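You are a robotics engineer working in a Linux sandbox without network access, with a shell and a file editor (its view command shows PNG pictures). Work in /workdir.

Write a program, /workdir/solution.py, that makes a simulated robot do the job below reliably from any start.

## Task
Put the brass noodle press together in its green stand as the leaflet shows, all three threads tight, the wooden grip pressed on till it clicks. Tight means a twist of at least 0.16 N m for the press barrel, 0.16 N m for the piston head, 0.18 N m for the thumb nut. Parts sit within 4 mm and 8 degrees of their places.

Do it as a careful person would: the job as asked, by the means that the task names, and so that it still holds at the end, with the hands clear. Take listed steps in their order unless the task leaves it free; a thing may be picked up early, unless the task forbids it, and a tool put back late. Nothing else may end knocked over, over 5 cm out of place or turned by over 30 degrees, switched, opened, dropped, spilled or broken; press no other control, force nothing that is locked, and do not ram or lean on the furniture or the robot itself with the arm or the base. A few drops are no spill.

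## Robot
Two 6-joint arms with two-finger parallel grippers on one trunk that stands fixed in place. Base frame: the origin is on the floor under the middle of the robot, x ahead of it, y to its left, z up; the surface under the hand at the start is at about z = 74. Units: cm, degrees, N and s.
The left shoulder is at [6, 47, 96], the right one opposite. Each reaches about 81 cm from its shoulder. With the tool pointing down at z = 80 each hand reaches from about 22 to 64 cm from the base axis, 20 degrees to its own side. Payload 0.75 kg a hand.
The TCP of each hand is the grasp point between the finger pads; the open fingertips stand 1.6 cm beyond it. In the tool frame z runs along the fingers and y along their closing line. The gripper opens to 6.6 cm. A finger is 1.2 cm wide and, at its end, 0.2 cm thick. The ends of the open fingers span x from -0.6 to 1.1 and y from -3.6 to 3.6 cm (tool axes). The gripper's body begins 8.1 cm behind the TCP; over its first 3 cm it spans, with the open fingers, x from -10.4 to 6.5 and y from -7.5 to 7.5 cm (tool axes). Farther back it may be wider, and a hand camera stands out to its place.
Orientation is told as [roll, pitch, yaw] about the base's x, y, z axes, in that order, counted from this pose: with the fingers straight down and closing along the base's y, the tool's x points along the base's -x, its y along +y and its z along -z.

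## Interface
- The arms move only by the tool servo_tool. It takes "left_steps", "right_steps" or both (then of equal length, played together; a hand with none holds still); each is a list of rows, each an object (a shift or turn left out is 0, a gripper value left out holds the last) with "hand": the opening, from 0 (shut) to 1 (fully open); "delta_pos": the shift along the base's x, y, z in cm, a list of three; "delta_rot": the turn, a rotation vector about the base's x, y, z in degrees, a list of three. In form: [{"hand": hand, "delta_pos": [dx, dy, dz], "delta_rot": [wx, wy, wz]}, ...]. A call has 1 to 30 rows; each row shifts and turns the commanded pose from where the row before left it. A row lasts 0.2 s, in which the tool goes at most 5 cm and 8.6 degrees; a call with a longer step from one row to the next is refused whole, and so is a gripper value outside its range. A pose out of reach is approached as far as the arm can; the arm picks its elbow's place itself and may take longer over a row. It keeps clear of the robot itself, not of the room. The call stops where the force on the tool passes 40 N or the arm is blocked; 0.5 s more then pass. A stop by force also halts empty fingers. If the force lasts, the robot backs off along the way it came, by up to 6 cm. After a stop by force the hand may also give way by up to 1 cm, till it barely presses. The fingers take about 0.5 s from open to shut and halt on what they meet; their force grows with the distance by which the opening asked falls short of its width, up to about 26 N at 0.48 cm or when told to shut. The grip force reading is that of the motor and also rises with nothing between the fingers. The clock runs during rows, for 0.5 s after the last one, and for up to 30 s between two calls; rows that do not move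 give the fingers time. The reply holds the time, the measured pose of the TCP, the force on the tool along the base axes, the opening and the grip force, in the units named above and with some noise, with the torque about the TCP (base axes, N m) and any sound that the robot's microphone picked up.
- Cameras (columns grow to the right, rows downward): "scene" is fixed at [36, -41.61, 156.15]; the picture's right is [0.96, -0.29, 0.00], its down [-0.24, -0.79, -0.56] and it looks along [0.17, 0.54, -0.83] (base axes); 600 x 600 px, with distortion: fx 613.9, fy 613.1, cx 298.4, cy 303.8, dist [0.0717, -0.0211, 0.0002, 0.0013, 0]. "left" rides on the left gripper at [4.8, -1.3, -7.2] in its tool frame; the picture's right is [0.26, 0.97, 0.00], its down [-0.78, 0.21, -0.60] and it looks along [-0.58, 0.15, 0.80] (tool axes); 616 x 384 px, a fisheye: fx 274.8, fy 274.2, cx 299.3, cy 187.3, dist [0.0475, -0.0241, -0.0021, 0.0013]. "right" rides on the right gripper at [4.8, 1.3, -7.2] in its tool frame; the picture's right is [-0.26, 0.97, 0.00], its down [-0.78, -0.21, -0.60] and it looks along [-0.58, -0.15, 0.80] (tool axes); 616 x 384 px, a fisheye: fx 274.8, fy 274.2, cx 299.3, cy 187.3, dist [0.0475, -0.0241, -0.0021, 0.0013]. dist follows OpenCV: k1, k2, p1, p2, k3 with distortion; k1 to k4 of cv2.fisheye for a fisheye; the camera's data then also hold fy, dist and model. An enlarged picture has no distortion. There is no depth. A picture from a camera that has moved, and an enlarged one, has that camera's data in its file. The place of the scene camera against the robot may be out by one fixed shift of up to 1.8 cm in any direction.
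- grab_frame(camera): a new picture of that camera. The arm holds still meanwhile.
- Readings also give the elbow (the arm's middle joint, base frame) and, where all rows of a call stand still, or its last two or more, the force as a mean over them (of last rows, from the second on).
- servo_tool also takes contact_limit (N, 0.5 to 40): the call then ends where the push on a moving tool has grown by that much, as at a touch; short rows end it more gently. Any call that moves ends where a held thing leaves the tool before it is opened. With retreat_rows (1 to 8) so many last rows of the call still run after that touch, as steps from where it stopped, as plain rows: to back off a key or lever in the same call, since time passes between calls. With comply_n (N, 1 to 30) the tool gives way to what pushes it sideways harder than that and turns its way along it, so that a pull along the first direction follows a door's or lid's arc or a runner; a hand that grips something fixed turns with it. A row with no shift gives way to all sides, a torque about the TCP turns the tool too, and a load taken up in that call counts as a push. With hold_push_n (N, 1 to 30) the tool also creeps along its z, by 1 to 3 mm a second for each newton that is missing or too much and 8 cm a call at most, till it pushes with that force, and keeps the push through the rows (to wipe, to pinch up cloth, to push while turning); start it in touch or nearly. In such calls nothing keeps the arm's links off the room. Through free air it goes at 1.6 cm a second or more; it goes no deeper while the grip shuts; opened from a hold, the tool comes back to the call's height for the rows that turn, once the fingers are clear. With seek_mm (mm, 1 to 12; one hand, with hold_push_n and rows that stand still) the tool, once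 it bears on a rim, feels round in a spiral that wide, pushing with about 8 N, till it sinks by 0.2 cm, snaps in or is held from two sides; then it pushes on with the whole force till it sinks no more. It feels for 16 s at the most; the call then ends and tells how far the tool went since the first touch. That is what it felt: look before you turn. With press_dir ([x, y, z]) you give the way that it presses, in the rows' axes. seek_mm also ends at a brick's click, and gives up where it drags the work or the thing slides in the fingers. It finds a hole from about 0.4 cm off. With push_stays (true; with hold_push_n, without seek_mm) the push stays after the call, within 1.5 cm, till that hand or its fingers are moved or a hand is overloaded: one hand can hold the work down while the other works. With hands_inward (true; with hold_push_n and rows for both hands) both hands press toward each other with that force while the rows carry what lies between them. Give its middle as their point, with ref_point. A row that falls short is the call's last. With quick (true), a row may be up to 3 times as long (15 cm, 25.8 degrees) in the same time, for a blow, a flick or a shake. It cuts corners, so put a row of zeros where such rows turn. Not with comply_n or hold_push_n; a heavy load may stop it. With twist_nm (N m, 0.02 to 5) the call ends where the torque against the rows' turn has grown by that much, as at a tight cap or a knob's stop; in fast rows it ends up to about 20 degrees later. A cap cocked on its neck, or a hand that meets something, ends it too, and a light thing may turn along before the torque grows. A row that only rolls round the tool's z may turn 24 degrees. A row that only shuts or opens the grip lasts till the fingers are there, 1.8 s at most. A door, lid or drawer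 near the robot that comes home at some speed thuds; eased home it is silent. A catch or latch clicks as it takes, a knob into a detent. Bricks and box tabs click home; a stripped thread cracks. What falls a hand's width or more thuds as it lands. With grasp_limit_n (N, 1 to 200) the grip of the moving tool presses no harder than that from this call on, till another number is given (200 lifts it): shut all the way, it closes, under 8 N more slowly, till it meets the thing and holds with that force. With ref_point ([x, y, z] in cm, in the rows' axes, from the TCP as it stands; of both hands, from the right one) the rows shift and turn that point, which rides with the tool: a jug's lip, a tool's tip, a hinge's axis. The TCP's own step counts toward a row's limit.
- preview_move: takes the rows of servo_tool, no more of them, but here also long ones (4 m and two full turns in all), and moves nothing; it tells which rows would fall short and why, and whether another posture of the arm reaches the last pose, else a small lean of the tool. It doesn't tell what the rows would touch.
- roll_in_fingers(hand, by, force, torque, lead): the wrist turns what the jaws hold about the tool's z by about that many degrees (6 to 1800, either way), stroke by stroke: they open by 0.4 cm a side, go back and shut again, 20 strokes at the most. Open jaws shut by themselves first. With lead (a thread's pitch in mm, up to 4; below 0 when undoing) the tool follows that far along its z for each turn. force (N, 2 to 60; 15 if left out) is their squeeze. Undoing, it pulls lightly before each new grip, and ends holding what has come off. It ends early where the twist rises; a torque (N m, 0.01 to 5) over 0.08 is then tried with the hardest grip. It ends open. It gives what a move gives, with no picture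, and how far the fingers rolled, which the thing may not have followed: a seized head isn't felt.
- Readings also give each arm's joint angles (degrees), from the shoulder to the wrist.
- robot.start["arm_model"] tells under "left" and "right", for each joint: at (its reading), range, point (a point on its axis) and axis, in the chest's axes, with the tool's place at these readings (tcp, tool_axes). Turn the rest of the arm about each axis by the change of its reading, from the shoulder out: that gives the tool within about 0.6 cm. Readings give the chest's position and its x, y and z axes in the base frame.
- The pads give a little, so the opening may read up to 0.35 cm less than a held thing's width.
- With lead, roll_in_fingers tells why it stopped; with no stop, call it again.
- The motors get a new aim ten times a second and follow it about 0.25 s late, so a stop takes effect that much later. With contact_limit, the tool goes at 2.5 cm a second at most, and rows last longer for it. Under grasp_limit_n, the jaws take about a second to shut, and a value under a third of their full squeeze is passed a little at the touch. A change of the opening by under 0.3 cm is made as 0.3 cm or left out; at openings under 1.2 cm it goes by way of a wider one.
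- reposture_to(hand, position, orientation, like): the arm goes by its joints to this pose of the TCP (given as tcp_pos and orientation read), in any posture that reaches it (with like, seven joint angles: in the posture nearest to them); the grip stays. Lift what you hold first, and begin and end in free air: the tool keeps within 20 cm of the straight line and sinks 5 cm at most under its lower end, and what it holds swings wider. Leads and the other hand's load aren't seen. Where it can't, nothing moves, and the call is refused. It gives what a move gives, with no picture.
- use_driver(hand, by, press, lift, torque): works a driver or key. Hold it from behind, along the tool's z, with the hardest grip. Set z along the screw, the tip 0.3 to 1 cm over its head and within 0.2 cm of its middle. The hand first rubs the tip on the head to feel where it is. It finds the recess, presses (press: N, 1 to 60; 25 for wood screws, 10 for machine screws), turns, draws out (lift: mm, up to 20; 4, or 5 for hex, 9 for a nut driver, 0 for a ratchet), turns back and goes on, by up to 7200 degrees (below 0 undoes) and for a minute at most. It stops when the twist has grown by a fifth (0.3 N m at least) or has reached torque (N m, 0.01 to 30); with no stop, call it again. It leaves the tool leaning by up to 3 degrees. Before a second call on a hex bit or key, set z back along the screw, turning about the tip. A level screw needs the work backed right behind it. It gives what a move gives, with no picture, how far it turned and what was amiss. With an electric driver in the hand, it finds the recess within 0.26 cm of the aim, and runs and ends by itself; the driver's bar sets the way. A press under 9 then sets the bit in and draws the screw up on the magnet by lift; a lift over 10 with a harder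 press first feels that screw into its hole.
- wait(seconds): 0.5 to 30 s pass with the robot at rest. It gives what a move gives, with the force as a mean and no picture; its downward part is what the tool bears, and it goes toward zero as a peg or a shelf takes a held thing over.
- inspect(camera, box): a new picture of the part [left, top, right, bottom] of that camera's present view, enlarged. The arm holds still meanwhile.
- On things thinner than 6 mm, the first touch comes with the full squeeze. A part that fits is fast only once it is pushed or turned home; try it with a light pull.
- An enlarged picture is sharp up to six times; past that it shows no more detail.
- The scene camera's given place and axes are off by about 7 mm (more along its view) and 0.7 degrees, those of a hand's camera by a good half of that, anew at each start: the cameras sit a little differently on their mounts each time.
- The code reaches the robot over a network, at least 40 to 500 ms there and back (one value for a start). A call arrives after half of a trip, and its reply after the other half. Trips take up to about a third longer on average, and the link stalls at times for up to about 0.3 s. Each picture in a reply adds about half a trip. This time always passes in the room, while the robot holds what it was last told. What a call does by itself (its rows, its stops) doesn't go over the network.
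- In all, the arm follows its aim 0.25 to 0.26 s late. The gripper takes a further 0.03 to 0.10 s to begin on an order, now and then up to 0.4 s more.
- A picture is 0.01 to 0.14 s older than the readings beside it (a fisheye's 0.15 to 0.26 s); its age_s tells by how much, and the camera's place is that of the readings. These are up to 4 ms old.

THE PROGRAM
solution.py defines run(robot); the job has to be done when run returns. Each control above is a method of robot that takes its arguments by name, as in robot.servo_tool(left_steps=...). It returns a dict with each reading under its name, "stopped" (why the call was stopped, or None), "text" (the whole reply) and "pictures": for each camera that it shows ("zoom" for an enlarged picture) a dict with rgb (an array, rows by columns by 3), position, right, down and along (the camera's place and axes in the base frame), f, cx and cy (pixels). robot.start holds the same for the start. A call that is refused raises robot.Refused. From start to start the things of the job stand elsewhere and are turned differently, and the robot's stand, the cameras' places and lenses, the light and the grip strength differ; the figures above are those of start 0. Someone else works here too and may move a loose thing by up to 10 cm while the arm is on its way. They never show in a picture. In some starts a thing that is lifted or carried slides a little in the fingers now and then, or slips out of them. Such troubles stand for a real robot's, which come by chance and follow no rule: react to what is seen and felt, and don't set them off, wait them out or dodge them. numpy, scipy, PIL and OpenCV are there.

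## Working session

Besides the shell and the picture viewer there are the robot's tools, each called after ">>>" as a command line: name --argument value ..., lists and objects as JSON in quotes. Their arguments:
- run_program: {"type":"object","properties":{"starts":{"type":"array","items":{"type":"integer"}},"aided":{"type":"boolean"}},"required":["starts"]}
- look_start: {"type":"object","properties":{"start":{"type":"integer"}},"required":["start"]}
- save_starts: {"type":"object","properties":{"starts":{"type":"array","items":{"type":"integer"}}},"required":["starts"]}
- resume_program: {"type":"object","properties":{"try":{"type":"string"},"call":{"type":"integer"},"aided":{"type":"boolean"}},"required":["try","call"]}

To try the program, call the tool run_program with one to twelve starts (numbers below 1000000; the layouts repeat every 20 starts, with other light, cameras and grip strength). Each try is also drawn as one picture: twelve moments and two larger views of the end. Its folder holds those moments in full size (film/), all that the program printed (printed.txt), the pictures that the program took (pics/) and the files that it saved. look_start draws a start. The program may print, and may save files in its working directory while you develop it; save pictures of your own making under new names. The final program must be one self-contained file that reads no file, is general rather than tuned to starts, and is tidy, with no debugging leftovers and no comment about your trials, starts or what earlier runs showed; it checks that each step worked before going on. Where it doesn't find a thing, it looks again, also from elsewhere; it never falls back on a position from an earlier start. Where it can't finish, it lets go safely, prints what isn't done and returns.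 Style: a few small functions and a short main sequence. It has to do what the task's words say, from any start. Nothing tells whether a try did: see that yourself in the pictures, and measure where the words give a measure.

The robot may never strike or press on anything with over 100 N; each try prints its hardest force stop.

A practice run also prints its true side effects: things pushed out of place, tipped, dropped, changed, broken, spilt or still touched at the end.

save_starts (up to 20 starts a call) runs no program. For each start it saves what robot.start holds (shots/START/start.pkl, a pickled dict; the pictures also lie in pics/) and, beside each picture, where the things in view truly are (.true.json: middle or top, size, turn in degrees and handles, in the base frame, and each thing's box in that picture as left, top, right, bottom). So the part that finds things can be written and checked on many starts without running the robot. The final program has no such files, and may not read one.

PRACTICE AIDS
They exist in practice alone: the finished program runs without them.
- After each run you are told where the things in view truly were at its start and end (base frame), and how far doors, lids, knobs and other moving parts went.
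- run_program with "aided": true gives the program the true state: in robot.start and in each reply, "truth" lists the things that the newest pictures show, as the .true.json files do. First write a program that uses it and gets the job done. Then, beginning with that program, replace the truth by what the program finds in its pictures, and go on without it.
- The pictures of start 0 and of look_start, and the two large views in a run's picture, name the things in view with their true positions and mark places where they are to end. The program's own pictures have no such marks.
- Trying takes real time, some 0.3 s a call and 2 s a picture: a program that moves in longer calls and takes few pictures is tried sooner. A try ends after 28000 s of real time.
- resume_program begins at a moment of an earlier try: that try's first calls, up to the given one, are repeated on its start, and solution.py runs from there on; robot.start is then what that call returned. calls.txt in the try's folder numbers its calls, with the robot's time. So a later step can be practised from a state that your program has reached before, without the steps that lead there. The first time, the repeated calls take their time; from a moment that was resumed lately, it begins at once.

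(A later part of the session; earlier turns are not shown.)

```bash
cd /workdir; cat dev/wrap.py dev/lib.py dev/show.py res.sh mk.sh dev/z4.py dev/f5.py; ls runs | tail -20
```

```text
# ======== development hooks
import pickle, time, builtins
np.set_printoptions(precision=2, suppress=True, linewidth=200)
NOTES = open("notes.txt", "w", buffering=1)
def note(*a): print(*a, file=NOTES)
class Log:
    def __init__(s, r): s.r = r; s.start = r.start; s.Refused = r.Refused; s.log = [('start', {}, {k: v for k, v in r.start.items() if k != 'pictures'})]; s.truth = {}; s.last = r.start
    def __getattr__(s, n):
        def f(**k):
            o = getattr(s.r, n)(**k); s.log.append((n, k, {a: b for a, b in o.items() if a != 'pictures'})); s.last = o
            if 'pictures' in o and 'zoom' in o['pictures']: s.pic = {a: b for a, b in o['pictures']['zoom'].items() if a != 'rgb'}
            if o.get('truth'): s.truth = {x['name'].split()[-1]: x for x in o['truth']}
            ex = [l for l in o['text'].split('\n') if l and not l.startswith(('left_', 'right_', 'time_s', 'chest', 'truth')) and 'f, cx and cy' not in l and 'joints allow' not in l]
            if ex and n not in ('grab_frame', 'inspect'): note('   >>', len(s.log) - 1, n, ' | '.join(ex)[:300])
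            return o
        return f
LOOKS = []; G = {}
HALF = dict(stand=1.05, ring=.75, disc=.1, barrel=4.2, head=6.45, crank=1.85, washer=.15, nut=.9, grip=2.25)
def error(bench, name, T=None):
    t = G['robot'].truth.get(name); T = bench[name].pose if T is None else T
    if not t: return None
    S = pose((51.1, 4, 74.9), UP * -90) @ inv(bench['stand'].pose) @ T if G.get('cal') else T
    c = apply(S, UP * HALF[name]); e = c - t['centre']
    if tilt_of(S) < 2: e[2] = S[2, 3] - t['foot_top_z'][0]
    return np.r_[e, wrap(bearing(S[:, 0]) - t['yaw'], 180) if name in ('ring', 'crank', 'stand') else 0, tilt_of(S), t['tilt']]
_refine = refine
def refine(view, thing, T):
    out = _refine(view, thing, T); G['fit'] = (view.pose, view.screens, thing.pose, thing.doubt, T, out); return out
_look = Bench.look
def look(self, camera, name, *slack):
    before = self[name].pose; ok = _look(self, camera, name, *slack); r = G['robot']; T, doubt, match = G['fit'][-1]
    e = error(self, name, T)
    note(f"  look {len(r.log)-1} {camera.name} {name} {'held' if self[name].hand else ''} {ok} m={match:.2f} moved", gap(before, T), 'sd', np.sqrt(doubt.diagonal()[:3]), 'ERR', e)
    LOOKS.append(dict(call=len(r.log) - 1, cam=camera.name, name=name, held=bool(self[name].hand), ok=ok, pic=r.pic, view=G['fit'][0], prior=G['fit'][2], doubt=G['fit'][3], start=G['fit'][4], T=T, match=match,
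        others={t.name: t.pose for t in self.others(name)}, hand=camera.arm.pose if camera.arm else None, opening=float(camera.arm['opening']) if camera.arm else None, q=camera.arm.q if camera.arm else None,
        truth=r.truth.get(name), stand=self['stand'].pose, cal=G.get('cal'), err=e))
    return ok
Bench.look = look
def traced(f, after=None):
    def g(*a, **k):
        r = G['robot']; t0 = time.time(); n0 = len(r.log) - 1
        if len(a) > 1 and isinstance(a[1], str): G['part'] = a[1]
        args = [x if isinstance(x, (str, int, float, bool)) else getattr(x, 'side', '') for x in a]
        note(f"{f.__name__} {args} call {n0} t={r.log[-1][2].get('time_s')}")
        try: out = f(*a, **k)
        except Trouble as e:
            note(f"{f.__name__} TROUBLE {e} call {len(r.log)-1}"); raise
        if after: after(out, *a)
        return out
    return g
def after_cal(out, bench):
    G['cal'] = True
    for a in bench.arms: note('  ', a.side, 'off', a.offset, 'mount', gap(a.camera.given, a.camera.mount))
    note('   stand', gap(pose((51.1, 4, 74.9), UP * -90), bench['stand'].pose))
def after_survey(out, bench, names, *a):
    S = pose((51.1, 4, 74.9), UP * -90) @ inv(bench['stand'].pose)
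    for n in names: note('   found', n, (apply(S, bench[n].pose[:3, 3]), round(bearing((S @ bench[n].pose)[:, 0]))) if n in bench.things else None)
def keep(tag):
    def f(out, bench, *a):
        state = dict(things={n: (t.local, t.doubt, t.hand and t.hand.side, getattr(t, 'origin', None)) for n, t in bench.things.items()}, spots=bench.spots, homes=bench.homes, scene=bench.scene.mount,
            arms={a.side: (a.offset, a.trim, a.aim, a.q, a.camera.given, a.camera.mount, {k: v for k, v in a.reply.items() if k != 'pictures'}) for a in bench.arms})
        pickle.dump(state, open(f"state_{len(G['robot'].log)-1}_{tag}_{a[0] if a and isinstance(a[0], str) else ''}.pkl", 'wb'))
    return f
_calibrate = calibrate; calibrate = traced(calibrate, after_cal); survey = traced(survey, lambda *a: (after_survey(*a), keep('survey')(*a)))
locate = traced(locate); fit = traced(fit, keep('fit')); tighten = traced(tighten, keep('tight')); take = traced(take); put_back = traced(put_back, keep('back')); lay = traced(lay); push_flat = traced(push_flat); search_round = traced(search_round, lambda o, b, n: note('   search', o, b[n].middle, 'tilt', round(tilt_of(b[n].pose)), 'dir', round(bearing(b[n].pose[:, 2])), tr())); place = traced(place); set_down = traced(set_down, lambda o, *a: note('   seated', o)); let_go = traced(let_go)
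plan = traced(plan, lambda o, *a: note('   plan', o[0].side, 'heading', round(bearing(o[1][:, 2])), 'turn', o[2]))
plan_strokes = traced(plan_strokes, lambda o, *a: note('   strokes', o[0].side, o[1], round(o[2]), round(o[3])))
def arm_traced(name, show):
    f = getattr(Arm, name)
    def g(self, *a, **k):
        n0 = len(G['robot'].log); out = f(self, *a, **k); G.get('quiet') or note(f"    {name} {self.side} calls {n0}-{len(G['robot'].log)-1}", *show(self, out, *a, **k)); return out
    setattr(Arm, name, g)
arm_traced('settle', lambda s, o, T, p, w: ('miss', s.miss(T, p), 'rot', gap(s.pose, T)[3:]))
arm_traced('lower', lambda s, o, T, p: ('miss', s.miss(T, p), 'F', s['force']))
arm_traced('grip', lambda s, o, w: (w, '->', o, tr()))
def tr():
    t = G['robot'].truth.get(G.get('part')); return f"TRUE {t['centre']} yaw {t['yaw']} tilt {t['tilt']}" if t else ''
def yaws(): return {n: t['yaw'] for n, t in G['robot'].truth.items() if n in ('ring', 'barrel', 'head', 'crank', 'nut')}
_stroke, _swing = Wrench.stroke, Wrench.swing
def stroke(self, turn, **k):
    r = G['robot']; n0 = len(r.log); y0 = yaws(); h = bearing(self.arm.pose[:, 2]); G['quiet'] = True
    try: out = _stroke(self, turn, **k)
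    finally: G['quiet'] = False
    y1 = yaws(); names = ['nut', 'crank', 'head', 'barrel', 'ring'][{'nut': 0, 'head': 2, 'barrel': 3}[self.name]:]
    t = {x['name'].split()[-1]: x for x in r.log[-2][2].get('truth', [])}.get(self.name, {})
    note(f"    stroke {n0 + 1} {self.name} {self.arm.side} from {h:.0f} asked {turn:.0f} {k.get('twist_nm', '-')} hand {out[0]:.0f} {'STOP' if out[1] else ''} |", *[f"{n} {wrap(y0[n] - y1[n]):.0f}" for n in names if n in y0 and n in y1],
         '| tilt', t.get('tilt'), t.get('centre'), 'miss', self.arm.miss(self.at(bearing(self.arm.pose[:, 2])), self.point), 'grip', r.log[n0][2].get(self.arm.side + '_gripper_force'))
    return out
def swing(self, heading):
    n0 = len(G['robot'].log); _swing(self, heading); n = len(G['robot'].log) - n0
    if n > 1: note(f"      swing to {heading:.0f} took {n}", self.arm.miss(self.at(heading), self.point), 'trim', self.arm.trim)
Wrench.stroke, Wrench.swing = stroke, swing
_go = Arm.go
def go(self, *path):
    _go(self, *path); GOES.append((len(G['robot'].log) - 1, self.side, gap(self.pose, path[-1]), self.q, self.trim.copy()))
Arm.go = go; GOES = []
_send = Arm.send
def send(self, aims, hand=None, **k):
    out = _send(self, aims, hand, **k); SENDS.append((len(G['robot'].log) - 1, self.side, self.aim, self.q, self.trim.copy())); return out
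Arm.send = send; SENDS = []
_run = run
def run(robot):
    robot = G['robot'] = Log(robot); t0 = time.time(); pickle.dump(robot.start, open('start.pkl', 'wb'))
    try: (globals().get('experiment') or _run)(robot)
    finally:
        pickle.dump(robot.log, open('log.pkl', 'wb')); pickle.dump(SENDS, open('sends.pkl', 'wb')); pickle.dump(GOES, open('goes.pkl', 'wb')); pickle.dump(LOOKS, open('looks.pkl', 'wb')); print('calls', len(robot.log), 'real', round(time.time() - t0))
def restore(robot, path):
    state = pickle.load(open(path, 'rb')); first = pickle.load(open(state_start(path), 'rb'))
    start = robot.start; robot.start = first; bench = Bench(robot); robot.start = start
    bench.spots, bench.scene.mount = state['spots'], state['scene']; G['cal'] = True; bench.homes = state.get('homes', {})
    for a in bench.arms: a.offset, a.trim, a.aim, a.q, a.camera.given, a.camera.mount, a.reply = state['arms'][a.side]
    for n, (T, doubt, hand, origin) in state['things'].items():
        t = bench.things[n] = Thing(n, T, 1, 1, 1); t.doubt = doubt; t.origin = origin; t.hand = next((a for a in bench.arms if a.side == hand), None)
    return bench
def state_start(path): return path.rsplit('/', 1)[0] + '/start.pkl'
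import pickle,json,time,glob,sys,os,types
exec(''.join(open(f).read() for f in sorted(glob.glob('/workdir/src/*.py'))))
np.set_printoptions(precision=2,suppress=True,linewidth=200)
TRUE=dict(ring=(48.1,20,74.9,-80),disc=(48.1,31,75.9,-90),crank=(47.1,-13.2,74.9,-78),washer=(47.1,-24,75.7,-90),barrel=(61.1,24,74.9,-105),head=(62.1,-13,74.9,-90),nut=(55.1,-24,74.9,-90),grip=(63.1,-24,74.9,-90),stand=(51.1,4,74.9,-90))
TP={k:pose(v[:3],(0,0,v[3])) for k,v in TRUE.items()}
def load(f):
    p=json.load(open(f.replace('.png','.json'))); p['rgb']=cv2.imread(f)[...,::-1].copy(); return p
def draw(v,solids,T,im=None,col=(0,255,255)):
    if im is None: im=np.clip(v.image,0,255).astype(np.uint8)[...,::-1].copy()
    P,n=v.edges(solids,T,v.screens)
    for p in v.pixels(apply(T,P)):
        if abs(p).max()<5000: cv2.circle(im,tuple(np.round(p*16).astype(int)),16,col,-1,cv2.LINE_AA,4)
    return im
def label(im,t):
    cv2.putText(im,t,(4,22),0,.7,(0,0,0),4,cv2.LINE_AA); cv2.putText(im,t,(4,22),0,.7,(255,255,255),1,cv2.LINE_AA); return im
def mont(ims,cols,size=400,out='/tmp/m.png'):
    ims=[cv2.resize(np.pad(i,((0,max(i.shape[:2])-i.shape[0]),(0,max(i.shape[:2])-i.shape[1]),(0,0))),(size,size),interpolation=cv2.INTER_AREA) for i in ims]; ims+=[ims[0]*0]*(-len(ims)%cols)
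    cv2.imwrite(out,np.vstack([np.hstack(ims[i:i+cols]) for i in range(0,len(ims),cols)]))
def fake(n): return types.SimpleNamespace(start=pickle.load(open(f'/workdir/shots/{n}/start.pkl','rb')))
def restore(path):
    state=pickle.load(open(path,'rb')); own=path.rsplit('/',1)[0]+'/start.pkl'; bench=Bench(types.SimpleNamespace(start=pickle.load(open(own,'rb'))) if os.path.exists(own) else fake(int(path.split('_start')[1].split('/')[0])))
    bench.spots, bench.scene.mount = state['spots'], state['scene']; bench.homes=state.get('homes',{})
    for a in bench.arms: a.offset, a.trim, a.aim, a.q, a.camera.given, a.camera.mount, a.reply = state['arms'][a.side]
    for n, (T, doubt, hand, origin) in state['things'].items():
        t = bench.things[n] = Thing(n, T, 1, 1, 1); t.doubt = doubt; t.origin = origin; t.hand = next((a for a in bench.arms if a.side == hand), None)
    return bench
exec(open('/workdir/dev/lib.py').read())
_o={}
def pic_of(run,pic):
    if run not in _o:
        _o[run]={}
        for f in sorted(glob.glob(run+'/pics/*_zoom.json')):
            j=json.load(open(f)); _o[run][(*j['position'],j['cx'],j['cy'],j['age_s'])]=f[:-4]+'png'
    return _o[run][(*map(float,pic['position']),pic['cx'],pic['cy'],pic['age_s'])]
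def view_of(run,L):
    p=dict(L['pic']); p['rgb']=cv2.imread(pic_of(run,p))[...,::-1].copy()
    sc=[(f,L['hand']) for f in gripper(L['opening'])[:2]] if L['hand'] is not None else []
    return View(p,L['view'],sc+[(s,T) for n,T in L['others'].items() for s in SHAPES[n]])
def looks(pat):
    out=[]
    for run in sorted(glob.glob('/workdir/runs/'+pat+'*')):
        if os.path.exists(run+'/looks.pkl'): out+=[dict(L,run=run) for L in pickle.load(open(run+'/looks.pkl','rb'))]
    return out
if __name__=='__main__' and 'show' in sys.argv[0]:
    a,b=int(sys.argv[2]),int(sys.argv[3]); ims=[]
    for L in looks(sys.argv[1]):
        if a<=L['call']<=b:
            v=view_of(L['run'],L); ims.append(label(draw(v,SHAPES[L['name']],L['T']),f"{L['call']} {L['name']} {L['match']:.2f}"))
    cols=int(sys.argv[4]) if len(sys.argv)>4 else 4
    mont(ims,cols,int(sys.argv[5]) if len(sys.argv)>5 else 400)
#!/bin/sh
# res.sh statefile first last skipfit
cd /workdir; echo "STATE,FIRST,LAST,SKIP='/workdir/$1','$2','$3',${4:-0}" > /tmp/cfg.py; ./mk.sh dev/wrap.py /tmp/cfg.py dev/y2.py
#!/bin/sh
# mk.sh [extra files]: builds solution.py from src, with development hooks if any file is named
cd /workdir; cat src/*.py "$@" > solution.py; python3 -m py_compile solution.py

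def experiment(robot):
    bench = restore(robot, STATE); thing = bench[NAME]; home = thing.pose
    for a in bench.arms:
        a.take(robot.start); _, _, a.aim, _, a.trim = [s for s in pickle.load(open(STATE.rsplit('/', 1)[0] + '/sends.pkl', 'rb')) if s[0] <= CALL and s[1] == a.side][-1]
    for n in list(PARTS)[:list(PARTS).index(NAME) + 1]:
        first = restore(robot, SURVEY).things.get(n, thing).pose
        bench.homes[n] = pose(bench.on_board(first[:3, 3]) + UP * dict(disc=1, washer=0.8).get(n, 0), UP * bearing(first[:, 0]))
    bench.things['pedestal'] = Thing('pedestal', raised(bench.homes['disc'], -1))
    if WHERE == 'seat': thing.pose = seat(bench, NAME)
    else: thing.pose = pose(bench.on_board(home[:3, 3]))
    bench.lost.add(NAME); let_go(bench)
    for _ in range(1):
        try: fit(bench, NAME); break
        except Trouble as e: print(e); bench.lost.add(NAME); let_go(bench)
    let_go(bench)
exec(open('/workdir/dev/lib.py').read())
bench=restore('runs/037_start4/state_72_fit_ring.pkl'); name='disc'; bench[name].pose=seat(bench,name); arm=bench.arms[0]
ims=[]
for f in ['runs/042_start4/pics/139_zoom.png']:
    p=load(f); arm.camera.robot=types.SimpleNamespace(inspect=lambda **k:dict(pictures=dict(zoom=p)))
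    arm.q=arm.posture(camera_pose(p)@inv(arm.camera.given)); last=bench[name]
    near = bench.spots[norm(bench.spots - bench.on_board(last.middle), axis=1) < 13]
    view,grain,spots=sight(bench,arm.camera,np.vstack([near,last.middle]),3); view.screens+=bench.screens(name); tilts=(0,*TILTS[name])
    fits = [fit for tilt in tilts for fit in matches(name, [(view, grain, [last.pose[:3, 3]])], tilt)]
    blank(bench, name, [(view, grain, spots)])
    fits2 = [fit for tilt in tilts for fit in matches(name, [(view, grain, spots)], tilt)]
    for F in (fits,fits2):
        for a,t in sorted(F,key=lambda f:-f[0])[:6]:
            print(round(a,2),t.middle,round(tilt_of(t.pose)),round(bearing(t.pose[:,2])))
            c=view.pixels(last.middle).astype(int); ims.append(label(cv2.resize(draw(view,t.solids,t.pose)[c[1]-120:c[1]+120,c[0]-120:c[0]+120],(480,480)),f'{a:.2f}'))
        print()
    print(last.middle)
mont(ims[:4],4,400)
041_start1
042_start4
043_start4
044_start18
045_start1
046_start4
047_start1
048_start8
049_start20
049_start21
049_start22
049_start23
049_start24
049_start25
049_start26
049_start27
049_start28
049_start29
049_start30
049_start31
```

```bash
cd /workdir; ls runs/049_start20 | head -50; grep -n -i "crank\|nut\|mishap" runs/049_start20/notes.txt | cut -c1-220 | head -120
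```

```text
calls.txt
film
film.png
goes.pkl
log.pkl
looks.pkl
notes.txt
pics
printed.txt
sends.pkl
solution.py
start.pkl
state_117_fit_disc.pkl
state_150_fit_barrel.pkl
state_232_tight_barrel.pkl
state_276_fit_head.pkl
state_354_tight_head.pkl
state_415_back_crank.pkl
state_42_survey_.pkl
state_509_fit_crank.pkl
state_544_fit_washer.pkl
state_577_fit_nut.pkl
state_710_tight_nut.pkl
state_78_fit_ring.pkl
state_892_fit_grip.pkl
24:   found crank (array([ 47.16, -13.28,  74.77]), -78)
26:   found nut (array([ 55.18, -24.01,  74.72]), 0)
189:fit ['', 'crank'] call 354 t=None
190:locate ['', 'crank'] call 354 t=None
191:  look 357 right crank  True m=0.61 moved [-0.06 -0.03  0.12  0.16  0.04 -0.12] sd [0.01 0.02 0.05] ERR [-0.17 -0.03  0.04 -0.06  0.21  0.  ]
192:plan ['', 'crank'] call 357 t=None
194:take ['', 'crank', '', 'right', ''] call 357 t=None
196:  look 360 right crank  True m=0.67 moved [ 0.12  0.05  0.08 -0.36 -0.01 -0.09] sd [0.02 0.01 0.01] ERR [-0.05  0.04  0.12 -0.15  0.45  0.  ]
198:  look 364 right crank  True m=0.65 moved [-0.01  0.03 -0.04 -0.03  0.2   0.01] sd [0.01 0.   0.  ] ERR [-0.05  0.07  0.08 -0.13  0.43  0.  ]
202:place ['', 'crank', 0] call 373 t=946.2
211:fit ['', 'crank'] call 379 t=959.6
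212:locate ['', 'crank'] call 379 t=959.6
213:search_round ['', 'crank'] call 379 t=959.6
215:  look 386 right crank  True m=0.62 moved [-0.02 -0.02 -0.01 -0.11  0.01 -0.27] sd [0.01 0.05 0.02] ERR [-0.07 -0.08 -0.06 -0.   90.53 90.  ]
216:put_back ['', 'crank'] call 386 t=None
217:take ['', 'crank', '', 'right', ''] call 386 t=None
219:  look 390 right crank  True m=0.60 moved [ 0.17  0.14  0.19 -0.3  -0.07 -0.16] sd [0.01 0.02 0.01] ERR [ 0.1   0.07  0.13 -0.16 90.5  90.  ]
221:  look 394 right crank  True m=0.60 moved [ 0.    0.    0.02 -0.07 -0.06 -0.06] sd [0.01 0.02 0.01] ERR [ 0.1   0.08  0.15 -0.22 90.54 90.  ]
226:  look 404 right crank held True m=0.47 moved [ -0.17   1.14  -0.11 -11.22 -12.86  -2.91] sd [0.03 0.1  0.02] ERR [  0.16   0.43  -0.08 -17.51  17.23   3.  ]
230:locate ['', 'crank'] call 415 t=1079.0
231:search_round ['', 'crank'] call 415 t=1079.0
233:  look 423 right crank  True m=0.65 moved [-0.11 -0.01  0.16 -0.23 -0.48 -0.18] sd [0.03 0.01 0.06] ERR [-0.15 -0.03  0.03  0.27  0.7   0.  ]
234:plan ['', 'crank'] call 423 t=None
236:take ['', 'crank', '', 'right', ''] call 423 t=None
238:  look 426 right crank  True m=0.56 moved [ 0.09 -0.08  0.02  0.02  0.23  0.12] sd [0.01 0.01 0.01] ERR [-0.06 -0.11  0.05  0.39  0.47  0.  ]
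240:  look 430 right crank  True m=0.59 moved [0.01 0.01 0.01 0.14 0.1  0.04] sd [0.01 0.01 0.01] ERR [-0.05 -0.1   0.06  0.43  0.37  0.  ]
244:place ['', 'crank', 0] call 437 t=1172.3
245:set_down ['', 'crank', 0] call 438 t=1178.0
246:  look 439 right crank held True m=0.45 moved [-0.    0.39 -0.28  4.88 -1.44 -0.49] sd [0.01 0.03 0.01] ERR [-0.29 -0.1   0.12 16.7   4.43  3.  ]
249:  look 445 right crank held True m=0.41 moved [-0.05  0.01  0.01  0.12  0.26  0.21] sd [0.01 0.02 0.01] ERR [-0.22 -0.06  0.89 17.37  0.37  7.  ]
253:  look 455 right crank held True m=0.36 moved [ 0.01 -0.04 -0.12 -2.66 -2.3   0.33] sd [0.01 0.03 0.01] ERR [-0.17 -0.06  0.01 17.29  3.8   5.  ]
255:set_down ['', 'crank', 0] call 456 t=1203.6
256:  look 457 right crank held True m=0.49 moved [-0.09  0.06  0.19  2.52  0.5  -6.31] sd [0.01 0.02 0.01] ERR [-0.3  -0.03  0.17 10.07  2.72  4.  ]
259:  look 462 right crank held True m=0.46 moved [-0.03 -0.01  0.   -0.09  0.11 -0.1 ] sd [0.01 0.02 0.01] ERR [-0.3  -0.09  0.17  9.89  2.1   3.  ]
263:  look 477 right crank held True m=0.49 moved [ 0.05 -0.01 -0.03 -1.51  1.21 -2.85] sd [0.01 0.02 0.01] ERR [-0.13 -0.04  0.53  7.17  0.85  4.  ]
265:set_down ['', 'crank', 0] call 478 t=1244.5
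266:  look 479 right crank held True m=0.68 moved [ 0.1  -0.02 -0.06 -2.85  1.32 -6.2 ] sd [0.01 0.02 0.01] ERR [-0.01  0.    0.07  1.17  4.03  4.  ]
269:  look 486 right crank held True m=0.71 moved [-0.    0.01  0.02 -0.17  0.14 -0.1 ] sd [0.01 0.02 0.01] ERR [0.   0.09 0.1  0.92 2.06 2.  ]
273:  look 505 right crank held True m=0.67 moved [-0.03 -0.07 -0.38 -1.98  1.3  -0.43] sd [0.01 0.02 0.01] ERR [0.06 0.03 0.16 0.17 0.85 1.  ]
276:  look 509 right crank  True m=0.27 moved [-0.31 -0.23  0.18 -1.32  2.41 -1.68] sd [0.01 0.02 0.01] ERR [ -0.26  -0.15   0.2  -18.66   2.6    0.  ]
303:fit ['', 'nut'] call 544 t=None
304:locate ['', 'nut'] call 544 t=None
305:  look 546 right nut  True m=0.41 moved [ 0.04 -0.   -0.08  0.02  0.01 -0.  ] sd [0.04 0.02 0.11] ERR [-0.06  0.05 -0.12  0.    0.35  0.  ]
306:plan ['', 'nut'] call 546 t=None
308:take ['', 'nut', '', 'right', ''] call 546 t=None
310:  look 549 right nut  True m=0.37 moved [ 0.02 -0.07  0.31 -0.08 -0.02  0.  ] sd [0.01 0.02 0.02] ERR [-0.05 -0.03  0.19  0.    0.41  0.  ]
312:  look 552 right nut  True m=0.37 moved [ 0.01 -0.01  0.04 -0.09  0.04  0.  ] sd [0.01 0.02 0.01] ERR [-0.04 -0.03  0.23  0.    0.44  0.  ]
316:place ['', 'nut', 70] call 559 t=1397.7
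317:set_down ['', 'nut', 70] call 560 t=1403.5
318:  look 561 right nut held True m=0.51 moved [ 0.29 -0.24  0.02 -0.21 -0.01  0.19] sd [0.02 0.04 0.01] ERR [-0.13  0.07  0.09  0.    0.98  1.  ]
321:  look 567 right nut held True m=0.47 moved [-0.05 -0.01  0.   -0.09  0.17  0.12] sd [0.02 0.03 0.01] ERR [-0.1   0.08  0.13  0.    1.2   1.  ]
325:  look 574 right nut held True m=0.51 moved [ 0.01  0.06  0.   -0.73  0.48  0.12] sd [0.02 0.04 0.01] ERR [-0.06  0.11  0.07  0.    0.45  0.  ]
328:  look 577 right nut  True m=0.46 moved [-0.05 -0.01  0.03 -0.41  1.03 -0.  ] sd [0.02 0.03 0.01] ERR [-0.09  0.01  0.09  0.    0.96  0.  ]
329:tighten ['', 'nut'] call 577 t=None
330:  look 580 left nut  True m=0.41 moved [ 0.09 -0.04 -0.12  0.22  0.17 -0.  ] sd [0.03 0.01 0.02] ERR [-0.   -0.04 -0.03  0.    0.99  0.  ]
331:plan_strokes ['', 'nut'] call 580 t=None
334:  look 583 left nut  True m=0.51 moved [-0.18  0.03  0.1   0.1   0.16 -0.  ] sd [0.02 0.01 0.02] ERR [-0.18 -0.01  0.07  0.    1.11  0.  ]
337:    stroke 592 nut left from 2 asked 90 0.13 hand 90  | nut 89 crank 1 head 0 barrel 0 ring 1 | tilt 0 [51.3, 3.9, 96.1] miss [-0.18 -0.04 -0.04] grip 31.8
338:    stroke 596 nut left from 2 asked 90 0.13 hand 89  | nut 89 crank 0 head 0 barrel 1 ring 0 | tilt 0 [51.2, 3.9, 96.1] miss [ 0.06  0.   -0.11] grip 32.3
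339:    stroke 600 nut left from 2 asked 90 0.13 hand 90  | nut 89 crank 1 head 1 barrel 0 ring 1 | tilt 0 [51.2, 3.9, 96.0] miss [-0.15  0.16 -0.09] grip 32.3
340:    stroke 604 nut left from 2 asked 90 0.13 hand 89  | nut 89 crank 0 head 1 barrel 1 ring 1 | tilt 0 [51.2, 3.9, 96.0] miss [-0.1  -0.01 -0.14] grip 32.2
341:    stroke 608 nut left from 2 asked 90 0.13 hand 89  | nut 90 crank 0 head 0 barrel 0 ring 0 | tilt 0 [51.2, 3.9, 96.0] miss [-0.06  0.03  0.05] grip 31.8
342:    stroke 612 nut left from 2 asked 90 0.13 hand 89  | nut 89 crank 0 head 0 barrel 0 ring 0 | tilt 0 [51.2, 3.9, 96.0] miss [-0.04 -0.05 -0.03] grip 31.7
343:    stroke 616 nut left from 2 asked 90 0.13 hand 90  | nut 90 crank 0 head 0 barrel 0 ring -1 | tilt 0 [51.3, 3.9, 95.9] miss [-0.16  0.05 -0.07] grip 31.8
344:    stroke 620 nut left from 2 asked 90 0.13 hand 89  | nut 89 crank 0 head 0 barrel 0 ring 1 | tilt 0 [51.2, 3.9, 95.9] miss [-0.1   0.13 -0.12] grip 31.6
345:    stroke 624 nut left from 2 asked 90 0.13 hand 90  | nut 91 crank 0 head 0 barrel 0 ring 0 | tilt 0 [51.2, 3.9, 95.9] miss [-0.08 -0.04 -0.05] grip 31.9
346:    stroke 628 nut left from 2 asked 90 0.13 hand 89  | nut 89 crank 0 head 0 barrel 0 ring 0 | tilt 0 [51.2, 3.9, 95.9] miss [-0.03  0.02  0.05] grip 32.2
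347:    stroke 632 nut left from 2 asked 90 0.13 hand 89  | nut 91 crank 0 head 0 barrel 0 ring 0 | tilt 0 [51.2, 3.9, 95.8] miss [-0.02  0.11 -0.03] grip 32.1
348:    stroke 636 nut left from 2 asked 90 0.13 hand 90  | nut 89 crank 0 head 0 barrel 0 ring 0 | tilt 0 [51.2, 3.9, 95.8] miss [-0.12  0.02 -0.05] grip 32.0
349:    stroke 640 nut left from 1 asked 90 0.13 hand 90  | nut 91 crank 0 head 0 barrel 0 ring 0 | tilt 0 [51.2, 3.9, 95.8] miss [-0.09  0.02 -0.1 ] grip 31.8
350:    stroke 644 nut left from 2 asked 90 0.13 hand 90  | nut 90 crank 0 head 0 barrel 0 ring 0 | tilt 0 [51.2, 3.9, 95.8] miss [-0.22  0.15 -0.12] grip 32.1
351:    stroke 648 nut left from 2 asked 90 0.13 hand 89  | nut 90 crank 0 head 0 barrel 0 ring 0 | tilt 0 [51.2, 3.9, 95.7] miss [-0.1   0.14  0.05] grip 31.7
352:    stroke 652 nut left from 1 asked 90 0.13 hand 90  | nut 89 crank 0 head 0 barrel 0 ring 0 | tilt 0 [51.2, 3.9, 95.7] miss [-0.2   0.07 -0.05] grip 31.7
353:    stroke 656 nut left from 2 asked 90 0.13 hand 90  | nut 91 crank 0 head 0 barrel 0 ring 0 | tilt 0 [51.2, 3.9, 95.7] miss [-0.06 -0.02  0.07] grip 31.5
354:    stroke 660 nut left from 2 asked 90 0.13 hand 89  | nut 88 crank 0 head 0 barrel 0 ring 0 | tilt 0 [51.3, 3.9, 95.7] miss [-0.22  0.04 -0.07] grip 31.5
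355:    stroke 664 nut left from 2 asked 90 0.13 hand 90  | nut 92 crank 0 head 0 barrel 0 ring 0 | tilt 0 [51.2, 3.9, 95.6] miss [-0.08 -0.06  0.1 ] grip 32.2
356:    stroke 668 nut left from 2 asked 90 0.13 hand 89  | nut 87 crank 0 head 0 barrel 0 ring -1 | tilt 0 [51.3, 3.9, 95.6] miss [-0.18  0.08  0.03] grip 32.3
357:    stroke 672 nut left from 2 asked 90 0.13 hand 89  | nut 92 crank 0 head -1 barrel 0 ring 0 | tilt 0 [51.3, 3.9, 95.6] miss [-0.22  0.05  0.08] grip 31.7
358:    stroke 676 nut left from 1 asked 90 0.13 hand 90  | nut 89 crank 0 head 0 barrel 0 ring 0 | tilt 0 [51.3, 3.9, 95.6] miss [-0.28  0.15  0.05] grip 32.0
359:    stroke 680 nut left from 2 asked 90 0.13 hand 89  | nut 91 crank 0 head 1 barrel 0 ring 1 | tilt 0 [51.2, 3.8, 95.5] miss [-0.11  0.05  0.04] grip 31.9
360:    stroke 684 nut left from 2 asked 90 0.13 hand 89  | nut 89 crank 0 head 0 barrel 0 ring 0 | tilt 0 [51.2, 3.9, 95.5] miss [ 0.01  0.02 -0.05] grip 32.3
362:    stroke 688 nut left from 2 asked 90 0.13 hand 14 STOP | nut 15 crank 0 head 0 barrel 0 ring 0 | tilt 1 [51.1, 4.0, 95.5] miss [ 0.05 -0.07 -0.13] grip 31.4
365:    stroke 695 nut left from -68 asked 15 0.13 hand 15 STOP | nut 2 crank 0 head 0 barrel 0 ring 0 | tilt 0 [51.2, 3.9, 95.5] miss [-0.11  0.06 -0.09] grip 31.6
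366:    stroke 699 nut left from 2 asked 15 - hand 14  | nut 1 crank 0 head 0 barrel 0 ring 0 | tilt 0 [51.2, 3.9, 95.5] miss [-0.1  -0.04 -0.14] grip 32.1
367:    stroke 703 nut left from 2 asked 15 - hand 14  | nut 1 crank 0 head 0 barrel 0 ring 0 | tilt 0 [51.2, 3.9, 95.5] miss [-0.05  0.01  0.18] grip 31.8
368:    stroke 707 nut left from 2 asked 15 - hand 15  | nut 0 crank 0 head 0 barrel 0 ring 0 | tilt 0 [51.2, 3.9, 95.5] miss [ 0.02 -0.05  0.01] grip 32.1
369:  look 710 left nut  True m=0.54 moved [-0.03 -0.01  0.07  0.   -0.24  0.  ] sd [0.03 0.01 0.02] ERR [-0.21  0.08  0.12  0.    0.88  0.  ]
386:  look 734 right crank  False m=0.16 moved [ 0.16  0.08  0.04 -0.14  0.26 -1.13] sd [0.05 0.02 0.04] ERR [  0.25   0.27   0.05 -15.05   0.47   0.  ]
389:  look 741 right crank  False m=0.18 moved [ 0.28  0.54  0.2  -0.22  0.14  1.43] sd [0.08 0.04 0.05] ERR [  0.37   0.73   0.21 -12.49   0.32   0.  ]
396:  look 751 right crank  False m=0.17 moved [ 0.02 -0.1   0.3  -0.1   0.02 -1.39] sd [0.07 0.03 0.05] ERR [  0.1    0.09   0.31 -15.3    0.37   0.  ]
399:  look 758 right crank  False m=0.20 moved [ 0.33  0.61  0.21  0.43 -0.52  1.54] sd [0.05 0.03 0.04] ERR [  0.4    0.78   0.22 -12.37   0.96   0.  ]
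406:  look 766 right crank  False m=0.20 moved [0.29 0.63 0.18 0.07 0.06 2.06] sd [0.06 0.03 0.05] ERR [  0.38   0.82   0.18 -11.86   0.53   0.  ]
409:  look 774 right crank  False m=0.20 moved [ 0.37  0.67  0.18  0.85 -0.35  1.88] sd [0.09 0.05 0.06] ERR [  0.45   0.83   0.18 -12.03   1.31   0.  ]
461:  look 844 right crank  False m=0.18 moved [-0.03 -0.24  0.27 -1.02  1.11 -1.39] sd [0.06 0.02 0.04] ERR [ -0.01  -0.02   0.28 -15.32   1.31   0.  ]
464:  look 850 right crank  True m=0.26 moved [ 0.33  1.08 -0.44 -1.53  0.    8.51] sd [0.06 0.04 0.04] ERR [ 0.32  1.32 -0.44 -5.41  1.15  0.  ]
471:  look 861 right crank  True m=0.28 moved [-0.16 -1.15  0.3   0.06  0.84  3.54] sd [0.02 0.02 0.03] ERR [ 0.19  0.21 -0.15 -2.73  1.76  0.  ]
474:  look 869 right crank  True m=0.30 moved [ 0.01 -0.01  0.18  1.01 -0.62 -0.49] sd [0.02 0.02 0.02] ERR [ 0.19  0.17  0.03 -3.22  0.67  0.  ]
```

```bash
cd /workdir; sed -n 200,302p runs/049_start20/notes.txt | cut -c1-260; python3 dev/show.py 049_start20 380 510 5 380
```

```text
    lower right calls 365-372 miss [-0.36 -0.02 -0.04] F [ 1.4  0.3 -1.3]
    grip right calls 373-373 0 -> 2.22 TRUE [47.4, -13.2, 76.8] yaw -78.0 tilt 0
place ['', 'crank', 0] call 373 t=946.2
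   >> 374 servo_tool stopped in row 4 (right hand): the held thing left the tool; the commanded pose is now the measured one
place TROUBLE the right arm was stopped: stopped in row 4 (right hand): the held thing left the tool; the commanded pose is now the measured one call 374
fit TROUBLE the right arm was stopped: stopped in row 4 (right hand): the held thing left the tool; the commanded pose is now the measured one call 374
let_go [''] call 374 t=948.3
    grip right calls 375-375 0 -> 0.0 TRUE [44.0, -14.2, 76.0] yaw -73.0 tilt 90
    grip left calls 376-376 6.6 -> 6.6 TRUE [44.0, -14.2, 76.0] yaw -73.0 tilt 90
    grip right calls 377-377 1.5 -> 1.5 TRUE [44.0, -14.2, 76.0] yaw -73.0 tilt 90
    grip right calls 379-379 6.6 -> 6.6 TRUE [44.0, -14.2, 76.0] yaw -73.0 tilt 90
fit ['', 'crank'] call 379 t=959.6
locate ['', 'crank'] call 379 t=959.6
search_round ['', 'crank'] call 379 t=959.6
   search True [ 44.99 -13.56  75.74] tilt 90 dir -162 TRUE [44.0, -14.2, 76.0] yaw -73.0 tilt 90
  look 386 right crank  True m=0.62 moved [-0.02 -0.02 -0.01 -0.11  0.01 -0.27] sd [0.01 0.05 0.02] ERR [-0.07 -0.08 -0.06 -0.   90.53 90.  ]
put_back ['', 'crank'] call 386 t=None
take ['', 'crank', '', 'right', ''] call 386 t=None
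    grip right calls 387-387 3.0 -> 3.0 TRUE [44.0, -14.2, 76.0] yaw -73.0 tilt 90
  look 390 right crank  True m=0.60 moved [ 0.17  0.14  0.19 -0.3  -0.07 -0.16] sd [0.01 0.02 0.01] ERR [ 0.1   0.07  0.13 -0.16 90.5  90.  ]
    settle right calls 391-393 miss [0.07 0.01 0.01] rot [ 0.24 -0.17 -0.37]
  look 394 right crank  True m=0.60 moved [ 0.    0.    0.02 -0.07 -0.06 -0.06] sd [0.01 0.02 0.01] ERR [ 0.1   0.08  0.15 -0.22 90.54 90.  ]
    settle right calls 395-394 miss [0.09 0.   0.03] rot [ 0.37 -0.13 -0.3 ]
    lower right calls 395-399 miss [-0.04  0.01  0.  ] F [-4.2 -2.1  4.8]
    grip right calls 400-400 0 -> 0.7 TRUE [44.0, -14.2, 76.0] yaw -73.0 tilt 90
lay ['', '', ''] call 400 t=1045.3
  look 404 right crank held True m=0.47 moved [ -0.17   1.14  -0.11 -11.22 -12.86  -2.91] sd [0.03 0.1  0.02] ERR [  0.16   0.43  -0.08 -17.51  17.23   3.  ]
    settle right calls 405-409 miss [0.1  0.01 0.12] rot [-0.32 -0.02  0.07]
    lower right calls 410-414 miss [-0.07 -0.04 -0.32] F [-1.   0.1  2.6]
    grip right calls 415-415 2.2 -> 2.2 TRUE [46.6, -13.4, 76.7] yaw -134.0 tilt 0
locate ['', 'crank'] call 415 t=1079.0
search_round ['', 'crank'] call 415 t=1079.0
   search True [ 46.72 -12.94  76.39] tilt 0 dir -74 TRUE [46.6, -13.4, 76.7] yaw -134.0 tilt 0
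  look 423 right crank  True m=0.65 moved [-0.11 -0.01  0.16 -0.23 -0.48 -0.18] sd [0.03 0.01 0.06] ERR [-0.15 -0.03  0.03  0.27  0.7   0.  ]
plan ['', 'crank'] call 423 t=None
   plan right heading -15 turn 0
take ['', 'crank', '', 'right', ''] call 423 t=None
    grip right calls 424-424 4.46 -> 4.4 TRUE [46.6, -13.4, 76.7] yaw -134.0 tilt 0
  look 426 right crank  True m=0.56 moved [ 0.09 -0.08  0.02  0.02  0.23  0.12] sd [0.01 0.01 0.01] ERR [-0.06 -0.11  0.05  0.39  0.47  0.  ]
    settle right calls 427-429 miss [-0.06 -0.05 -0.07] rot [ 0.13 -0.36 -0.25]
  look 430 right crank  True m=0.59 moved [0.01 0.01 0.01 0.14 0.1  0.04] sd [0.01 0.01 0.01] ERR [-0.05 -0.1   0.06  0.43  0.37  0.  ]
    settle right calls 431-430 miss [-0.07 -0.04 -0.07] rot [ 0.12 -0.34 -0.34]
    lower right calls 431-436 miss [-0.18 -0.15 -0.31] F [-6.1 -7.   5.6]
    grip right calls 437-437 0 -> 2.26 TRUE [46.8, -13.2, 76.8] yaw -151.0 tilt 1
place ['', 'crank', 0] call 437 t=1172.3
set_down ['', 'crank', 0] call 438 t=1178.0
  look 439 right crank held True m=0.45 moved [-0.    0.39 -0.28  4.88 -1.44 -0.49] sd [0.01 0.03 0.01] ERR [-0.29 -0.1   0.12 16.7   4.43  3.  ]
  look 440 right head  True m=0.61 moved [ 0.1  -0.02  0.05 -0.05  0.03  0.  ] sd [0.05 0.03 0.02] ERR [-0.04  0.05  0.07  0.    0.33  0.  ]
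    settle right calls 441-444 miss [-0.02  0.03 -0.01] rot [-0.26  0.29 -0.16]
  look 445 right crank held True m=0.41 moved [-0.05  0.01  0.01  0.12  0.26  0.21] sd [0.01 0.02 0.01] ERR [-0.22 -0.06  0.89 17.37  0.37  7.  ]
  look 446 right head  True m=0.61 moved [ 0.   -0.02  0.02  0.04 -0.02 -0.01] sd [0.04 0.02 0.02] ERR [-0.04  0.02  0.09  0.    0.35  0.  ]
    settle right calls 447-446 miss [0.03 0.   0.01] rot [-0.37  0.02 -0.37]
    lower right calls 447-454 miss [-0.19 -0.1  -0.49] F [-4.3 -4.4  3.7]
  look 455 right crank held True m=0.36 moved [ 0.01 -0.04 -0.12 -2.66 -2.3   0.33] sd [0.01 0.03 0.01] ERR [-0.17 -0.06  0.01 17.29  3.8   5.  ]
   seated False
set_down ['', 'crank', 0] call 456 t=1203.6
  look 457 right crank held True m=0.49 moved [-0.09  0.06  0.19  2.52  0.5  -6.31] sd [0.01 0.02 0.01] ERR [-0.3  -0.03  0.17 10.07  2.72  4.  ]
  look 458 right head  True m=0.62 moved [ 0.02  0.07  0.01 -0.07  0.06  0.01] sd [0.05 0.03 0.03] ERR [-0.01 -0.    0.1   0.    0.29  0.  ]
    settle right calls 459-461 miss [-0.03 -0.04  0.08] rot [-1.41  1.58  0.03]
  look 462 right crank held True m=0.46 moved [-0.03 -0.01  0.   -0.09  0.11 -0.1 ] sd [0.01 0.02 0.01] ERR [-0.3  -0.09  0.17  9.89  2.1   3.  ]
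  look 463 right head  True m=0.62 moved [ 0.   -0.01 -0.02  0.02 -0.07 -0.01] sd [0.04 0.02 0.02] ERR [-0.02 -0.02  0.08  0.    0.36  0.  ]
    settle right calls 464-471 miss [ 0.08 -0.01  0.02] rot [-0.6   0.64 -0.49]
    lower right calls 472-476 miss [-0.17 -0.05 -1.48] F [-5.6 -5.   1.4]
  look 477 right crank held True m=0.49 moved [ 0.05 -0.01 -0.03 -1.51  1.21 -2.85] sd [0.01 0.02 0.01] ERR [-0.13 -0.04  0.53  7.17  0.85  4.  ]
   seated False
set_down ['', 'crank', 0] call 478 t=1244.5
  look 479 right crank held True m=0.68 moved [ 0.1  -0.02 -0.06 -2.85  1.32 -6.2 ] sd [0.01 0.02 0.01] ERR [-0.01  0.    0.07  1.17  4.03  4.  ]
  look 480 right head  True m=0.56 moved [-0.01  0.04 -0.   -0.03  0.09  0.02] sd [0.05 0.03 0.03] ERR [-0.01  0.02  0.07  0.    0.28  0.  ]
    settle right calls 481-485 miss [-0.01  0.03  0.14] rot [-1.44  1.6   0.  ]
  look 486 right crank held True m=0.71 moved [-0.    0.01  0.02 -0.17  0.14 -0.1 ] sd [0.01 0.02 0.01] ERR [0.   0.09 0.1  0.92 2.06 2.  ]
  look 487 right head  True m=0.54 moved [ 0.    0.01 -0.    0.04  0.03  0.  ] sd [0.05 0.02 0.02] ERR [-0.    0.03  0.07  0.    0.24  0.  ]
    settle right calls 488-495 miss [-0.09 -0.14  0.02] rot [-0.53  0.73 -0.15]
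    lower right calls 496-504 miss [-0.11 -0.04 -0.37] F [-5.8 -6.1  2.6]
  look 505 right crank held True m=0.67 moved [-0.03 -0.07 -0.38 -1.98  1.3  -0.43] sd [0.01 0.02 0.01] ERR [0.06 0.03 0.16 0.17 0.85 1.  ]
   seated True
    grip right calls 506-506 3.76 -> 3.72 TRUE [51.2, 4.0, 94.7] yaw -73.0 tilt 0
  look 509 right crank  True m=0.27 moved [-0.31 -0.23  0.18 -1.32  2.41 -1.68] sd [0.01 0.02 0.01] ERR [ -0.26  -0.15   0.2  -18.66   2.6    0.  ]
fit ['', 'washer'] call 509 t=None
locate ['', 'washer'] call 509 t=None
  look 511 right washer  True m=0.61 moved [-0.33  0.44  0.85  0.03 -0.03  0.  ] sd [0.05 0.03 0.13] ERR [-0.17 -0.04  0.06  0.    0.39  0.  ]
plan ['', 'washer'] call 513 t=None
   plan right heading -11 turn 135
take ['', 'washer', '', 'right', ''] call 513 t=None
    grip right calls 514-514 4.36 -> 4.32 TRUE [47.2, -24.1, 75.8] yaw -90.0 tilt 0
  look 516 right washer  True m=0.61 moved [ 0.06 -0.    0.05 -0.    0.04 -0.  ] sd [0.04 0.01 0.03] ERR [-0.1  -0.05  0.11  0.    0.36  0.  ]
    settle right calls 517-519 miss [ 0.01 -0.06  0.05] rot [ 0.46 -0.41 -0.02]
  look 520 right washer  True m=0.54 moved [-0.   -0.    0.03  0.03 -0.02  0.  ] sd [0.04 0.01 0.02] ERR [-0.11 -0.05  0.14  0.    0.36  0.  ]
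    settle right calls 521-520 miss [ 0.02 -0.1   0.07] rot [ 0.42 -0.44 -0.19]
    lower right calls 521-525 miss [-0.04 -0.01 -0.03] F [-5.7 -4.8  7.4]
    grip right calls 526-526 0 -> 1.94 TRUE [47.0, -24.1, 75.9] yaw -78.0 tilt 0
place ['', 'washer', 135] call 526 t=1338.0
set_down ['', 'washer', 135] call 527 t=1343.7
  look 528 right washer held True m=0.74 moved [-0.07 -0.1  -0.01 -0.2  -0.27  0.14] sd [0.12 0.04 0.03] ERR [-0.08  0.11  0.11  0.    0.71  0.  ]
  look 529 right head  True m=0.61 moved [-0.01 -0.04 -0.   -0.09 -0.01  0.  ] sd [0.05 0.02 0.03] ERR [-0.01 -0.    0.07  0.    0.28  0.  ]
    settle right calls 530-532 miss [ 0.   -0.03 -0.11] rot [-0.14  0.54 -0.46]
  look 533 right washer held True m=0.74 moved [-0.04  0.01 -0.   -0.07  0.16  0.12] sd [0.09 0.03 0.02] ERR [-0.09  0.06  0.08  0.    0.7   0.  ]
  look 534 right head  True m=0.58 moved [ 0.03  0.01 -0.03  0.05 -0.12 -0.02] sd [0.02 0.01 0.02] ERR [0.01 0.   0.04 0.   0.37 0.  ]
    settle right calls 535-535 miss [-0.01 -0.04  0.19] rot [ 0.05  0.36 -0.48]
    lower right calls 536-540 miss [-0.09  0.03 -0.07] F [1.6 2.5 5.1]
  look 541 right washer held True m=0.68 moved [0.01 0.02 0.02 0.   0.14 0.09] sd [0.11 0.04 0.02] ERR [-0.04  0.    0.08  0.    0.68  0.  ]
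   seated True
    grip right calls 542-542 3.66 -> 3.64 TRUE [51.2, 4.0, 94.5] yaw -34.0 tilt 0
  look 544 right washer  True m=0.61 moved [-0.13 -0.    0.09 -0.28  0.17 -0.  ] sd [0.04 0.01 0.02] ERR [-0.15  0.01  0.12  0.    0.51  0.  ]
```

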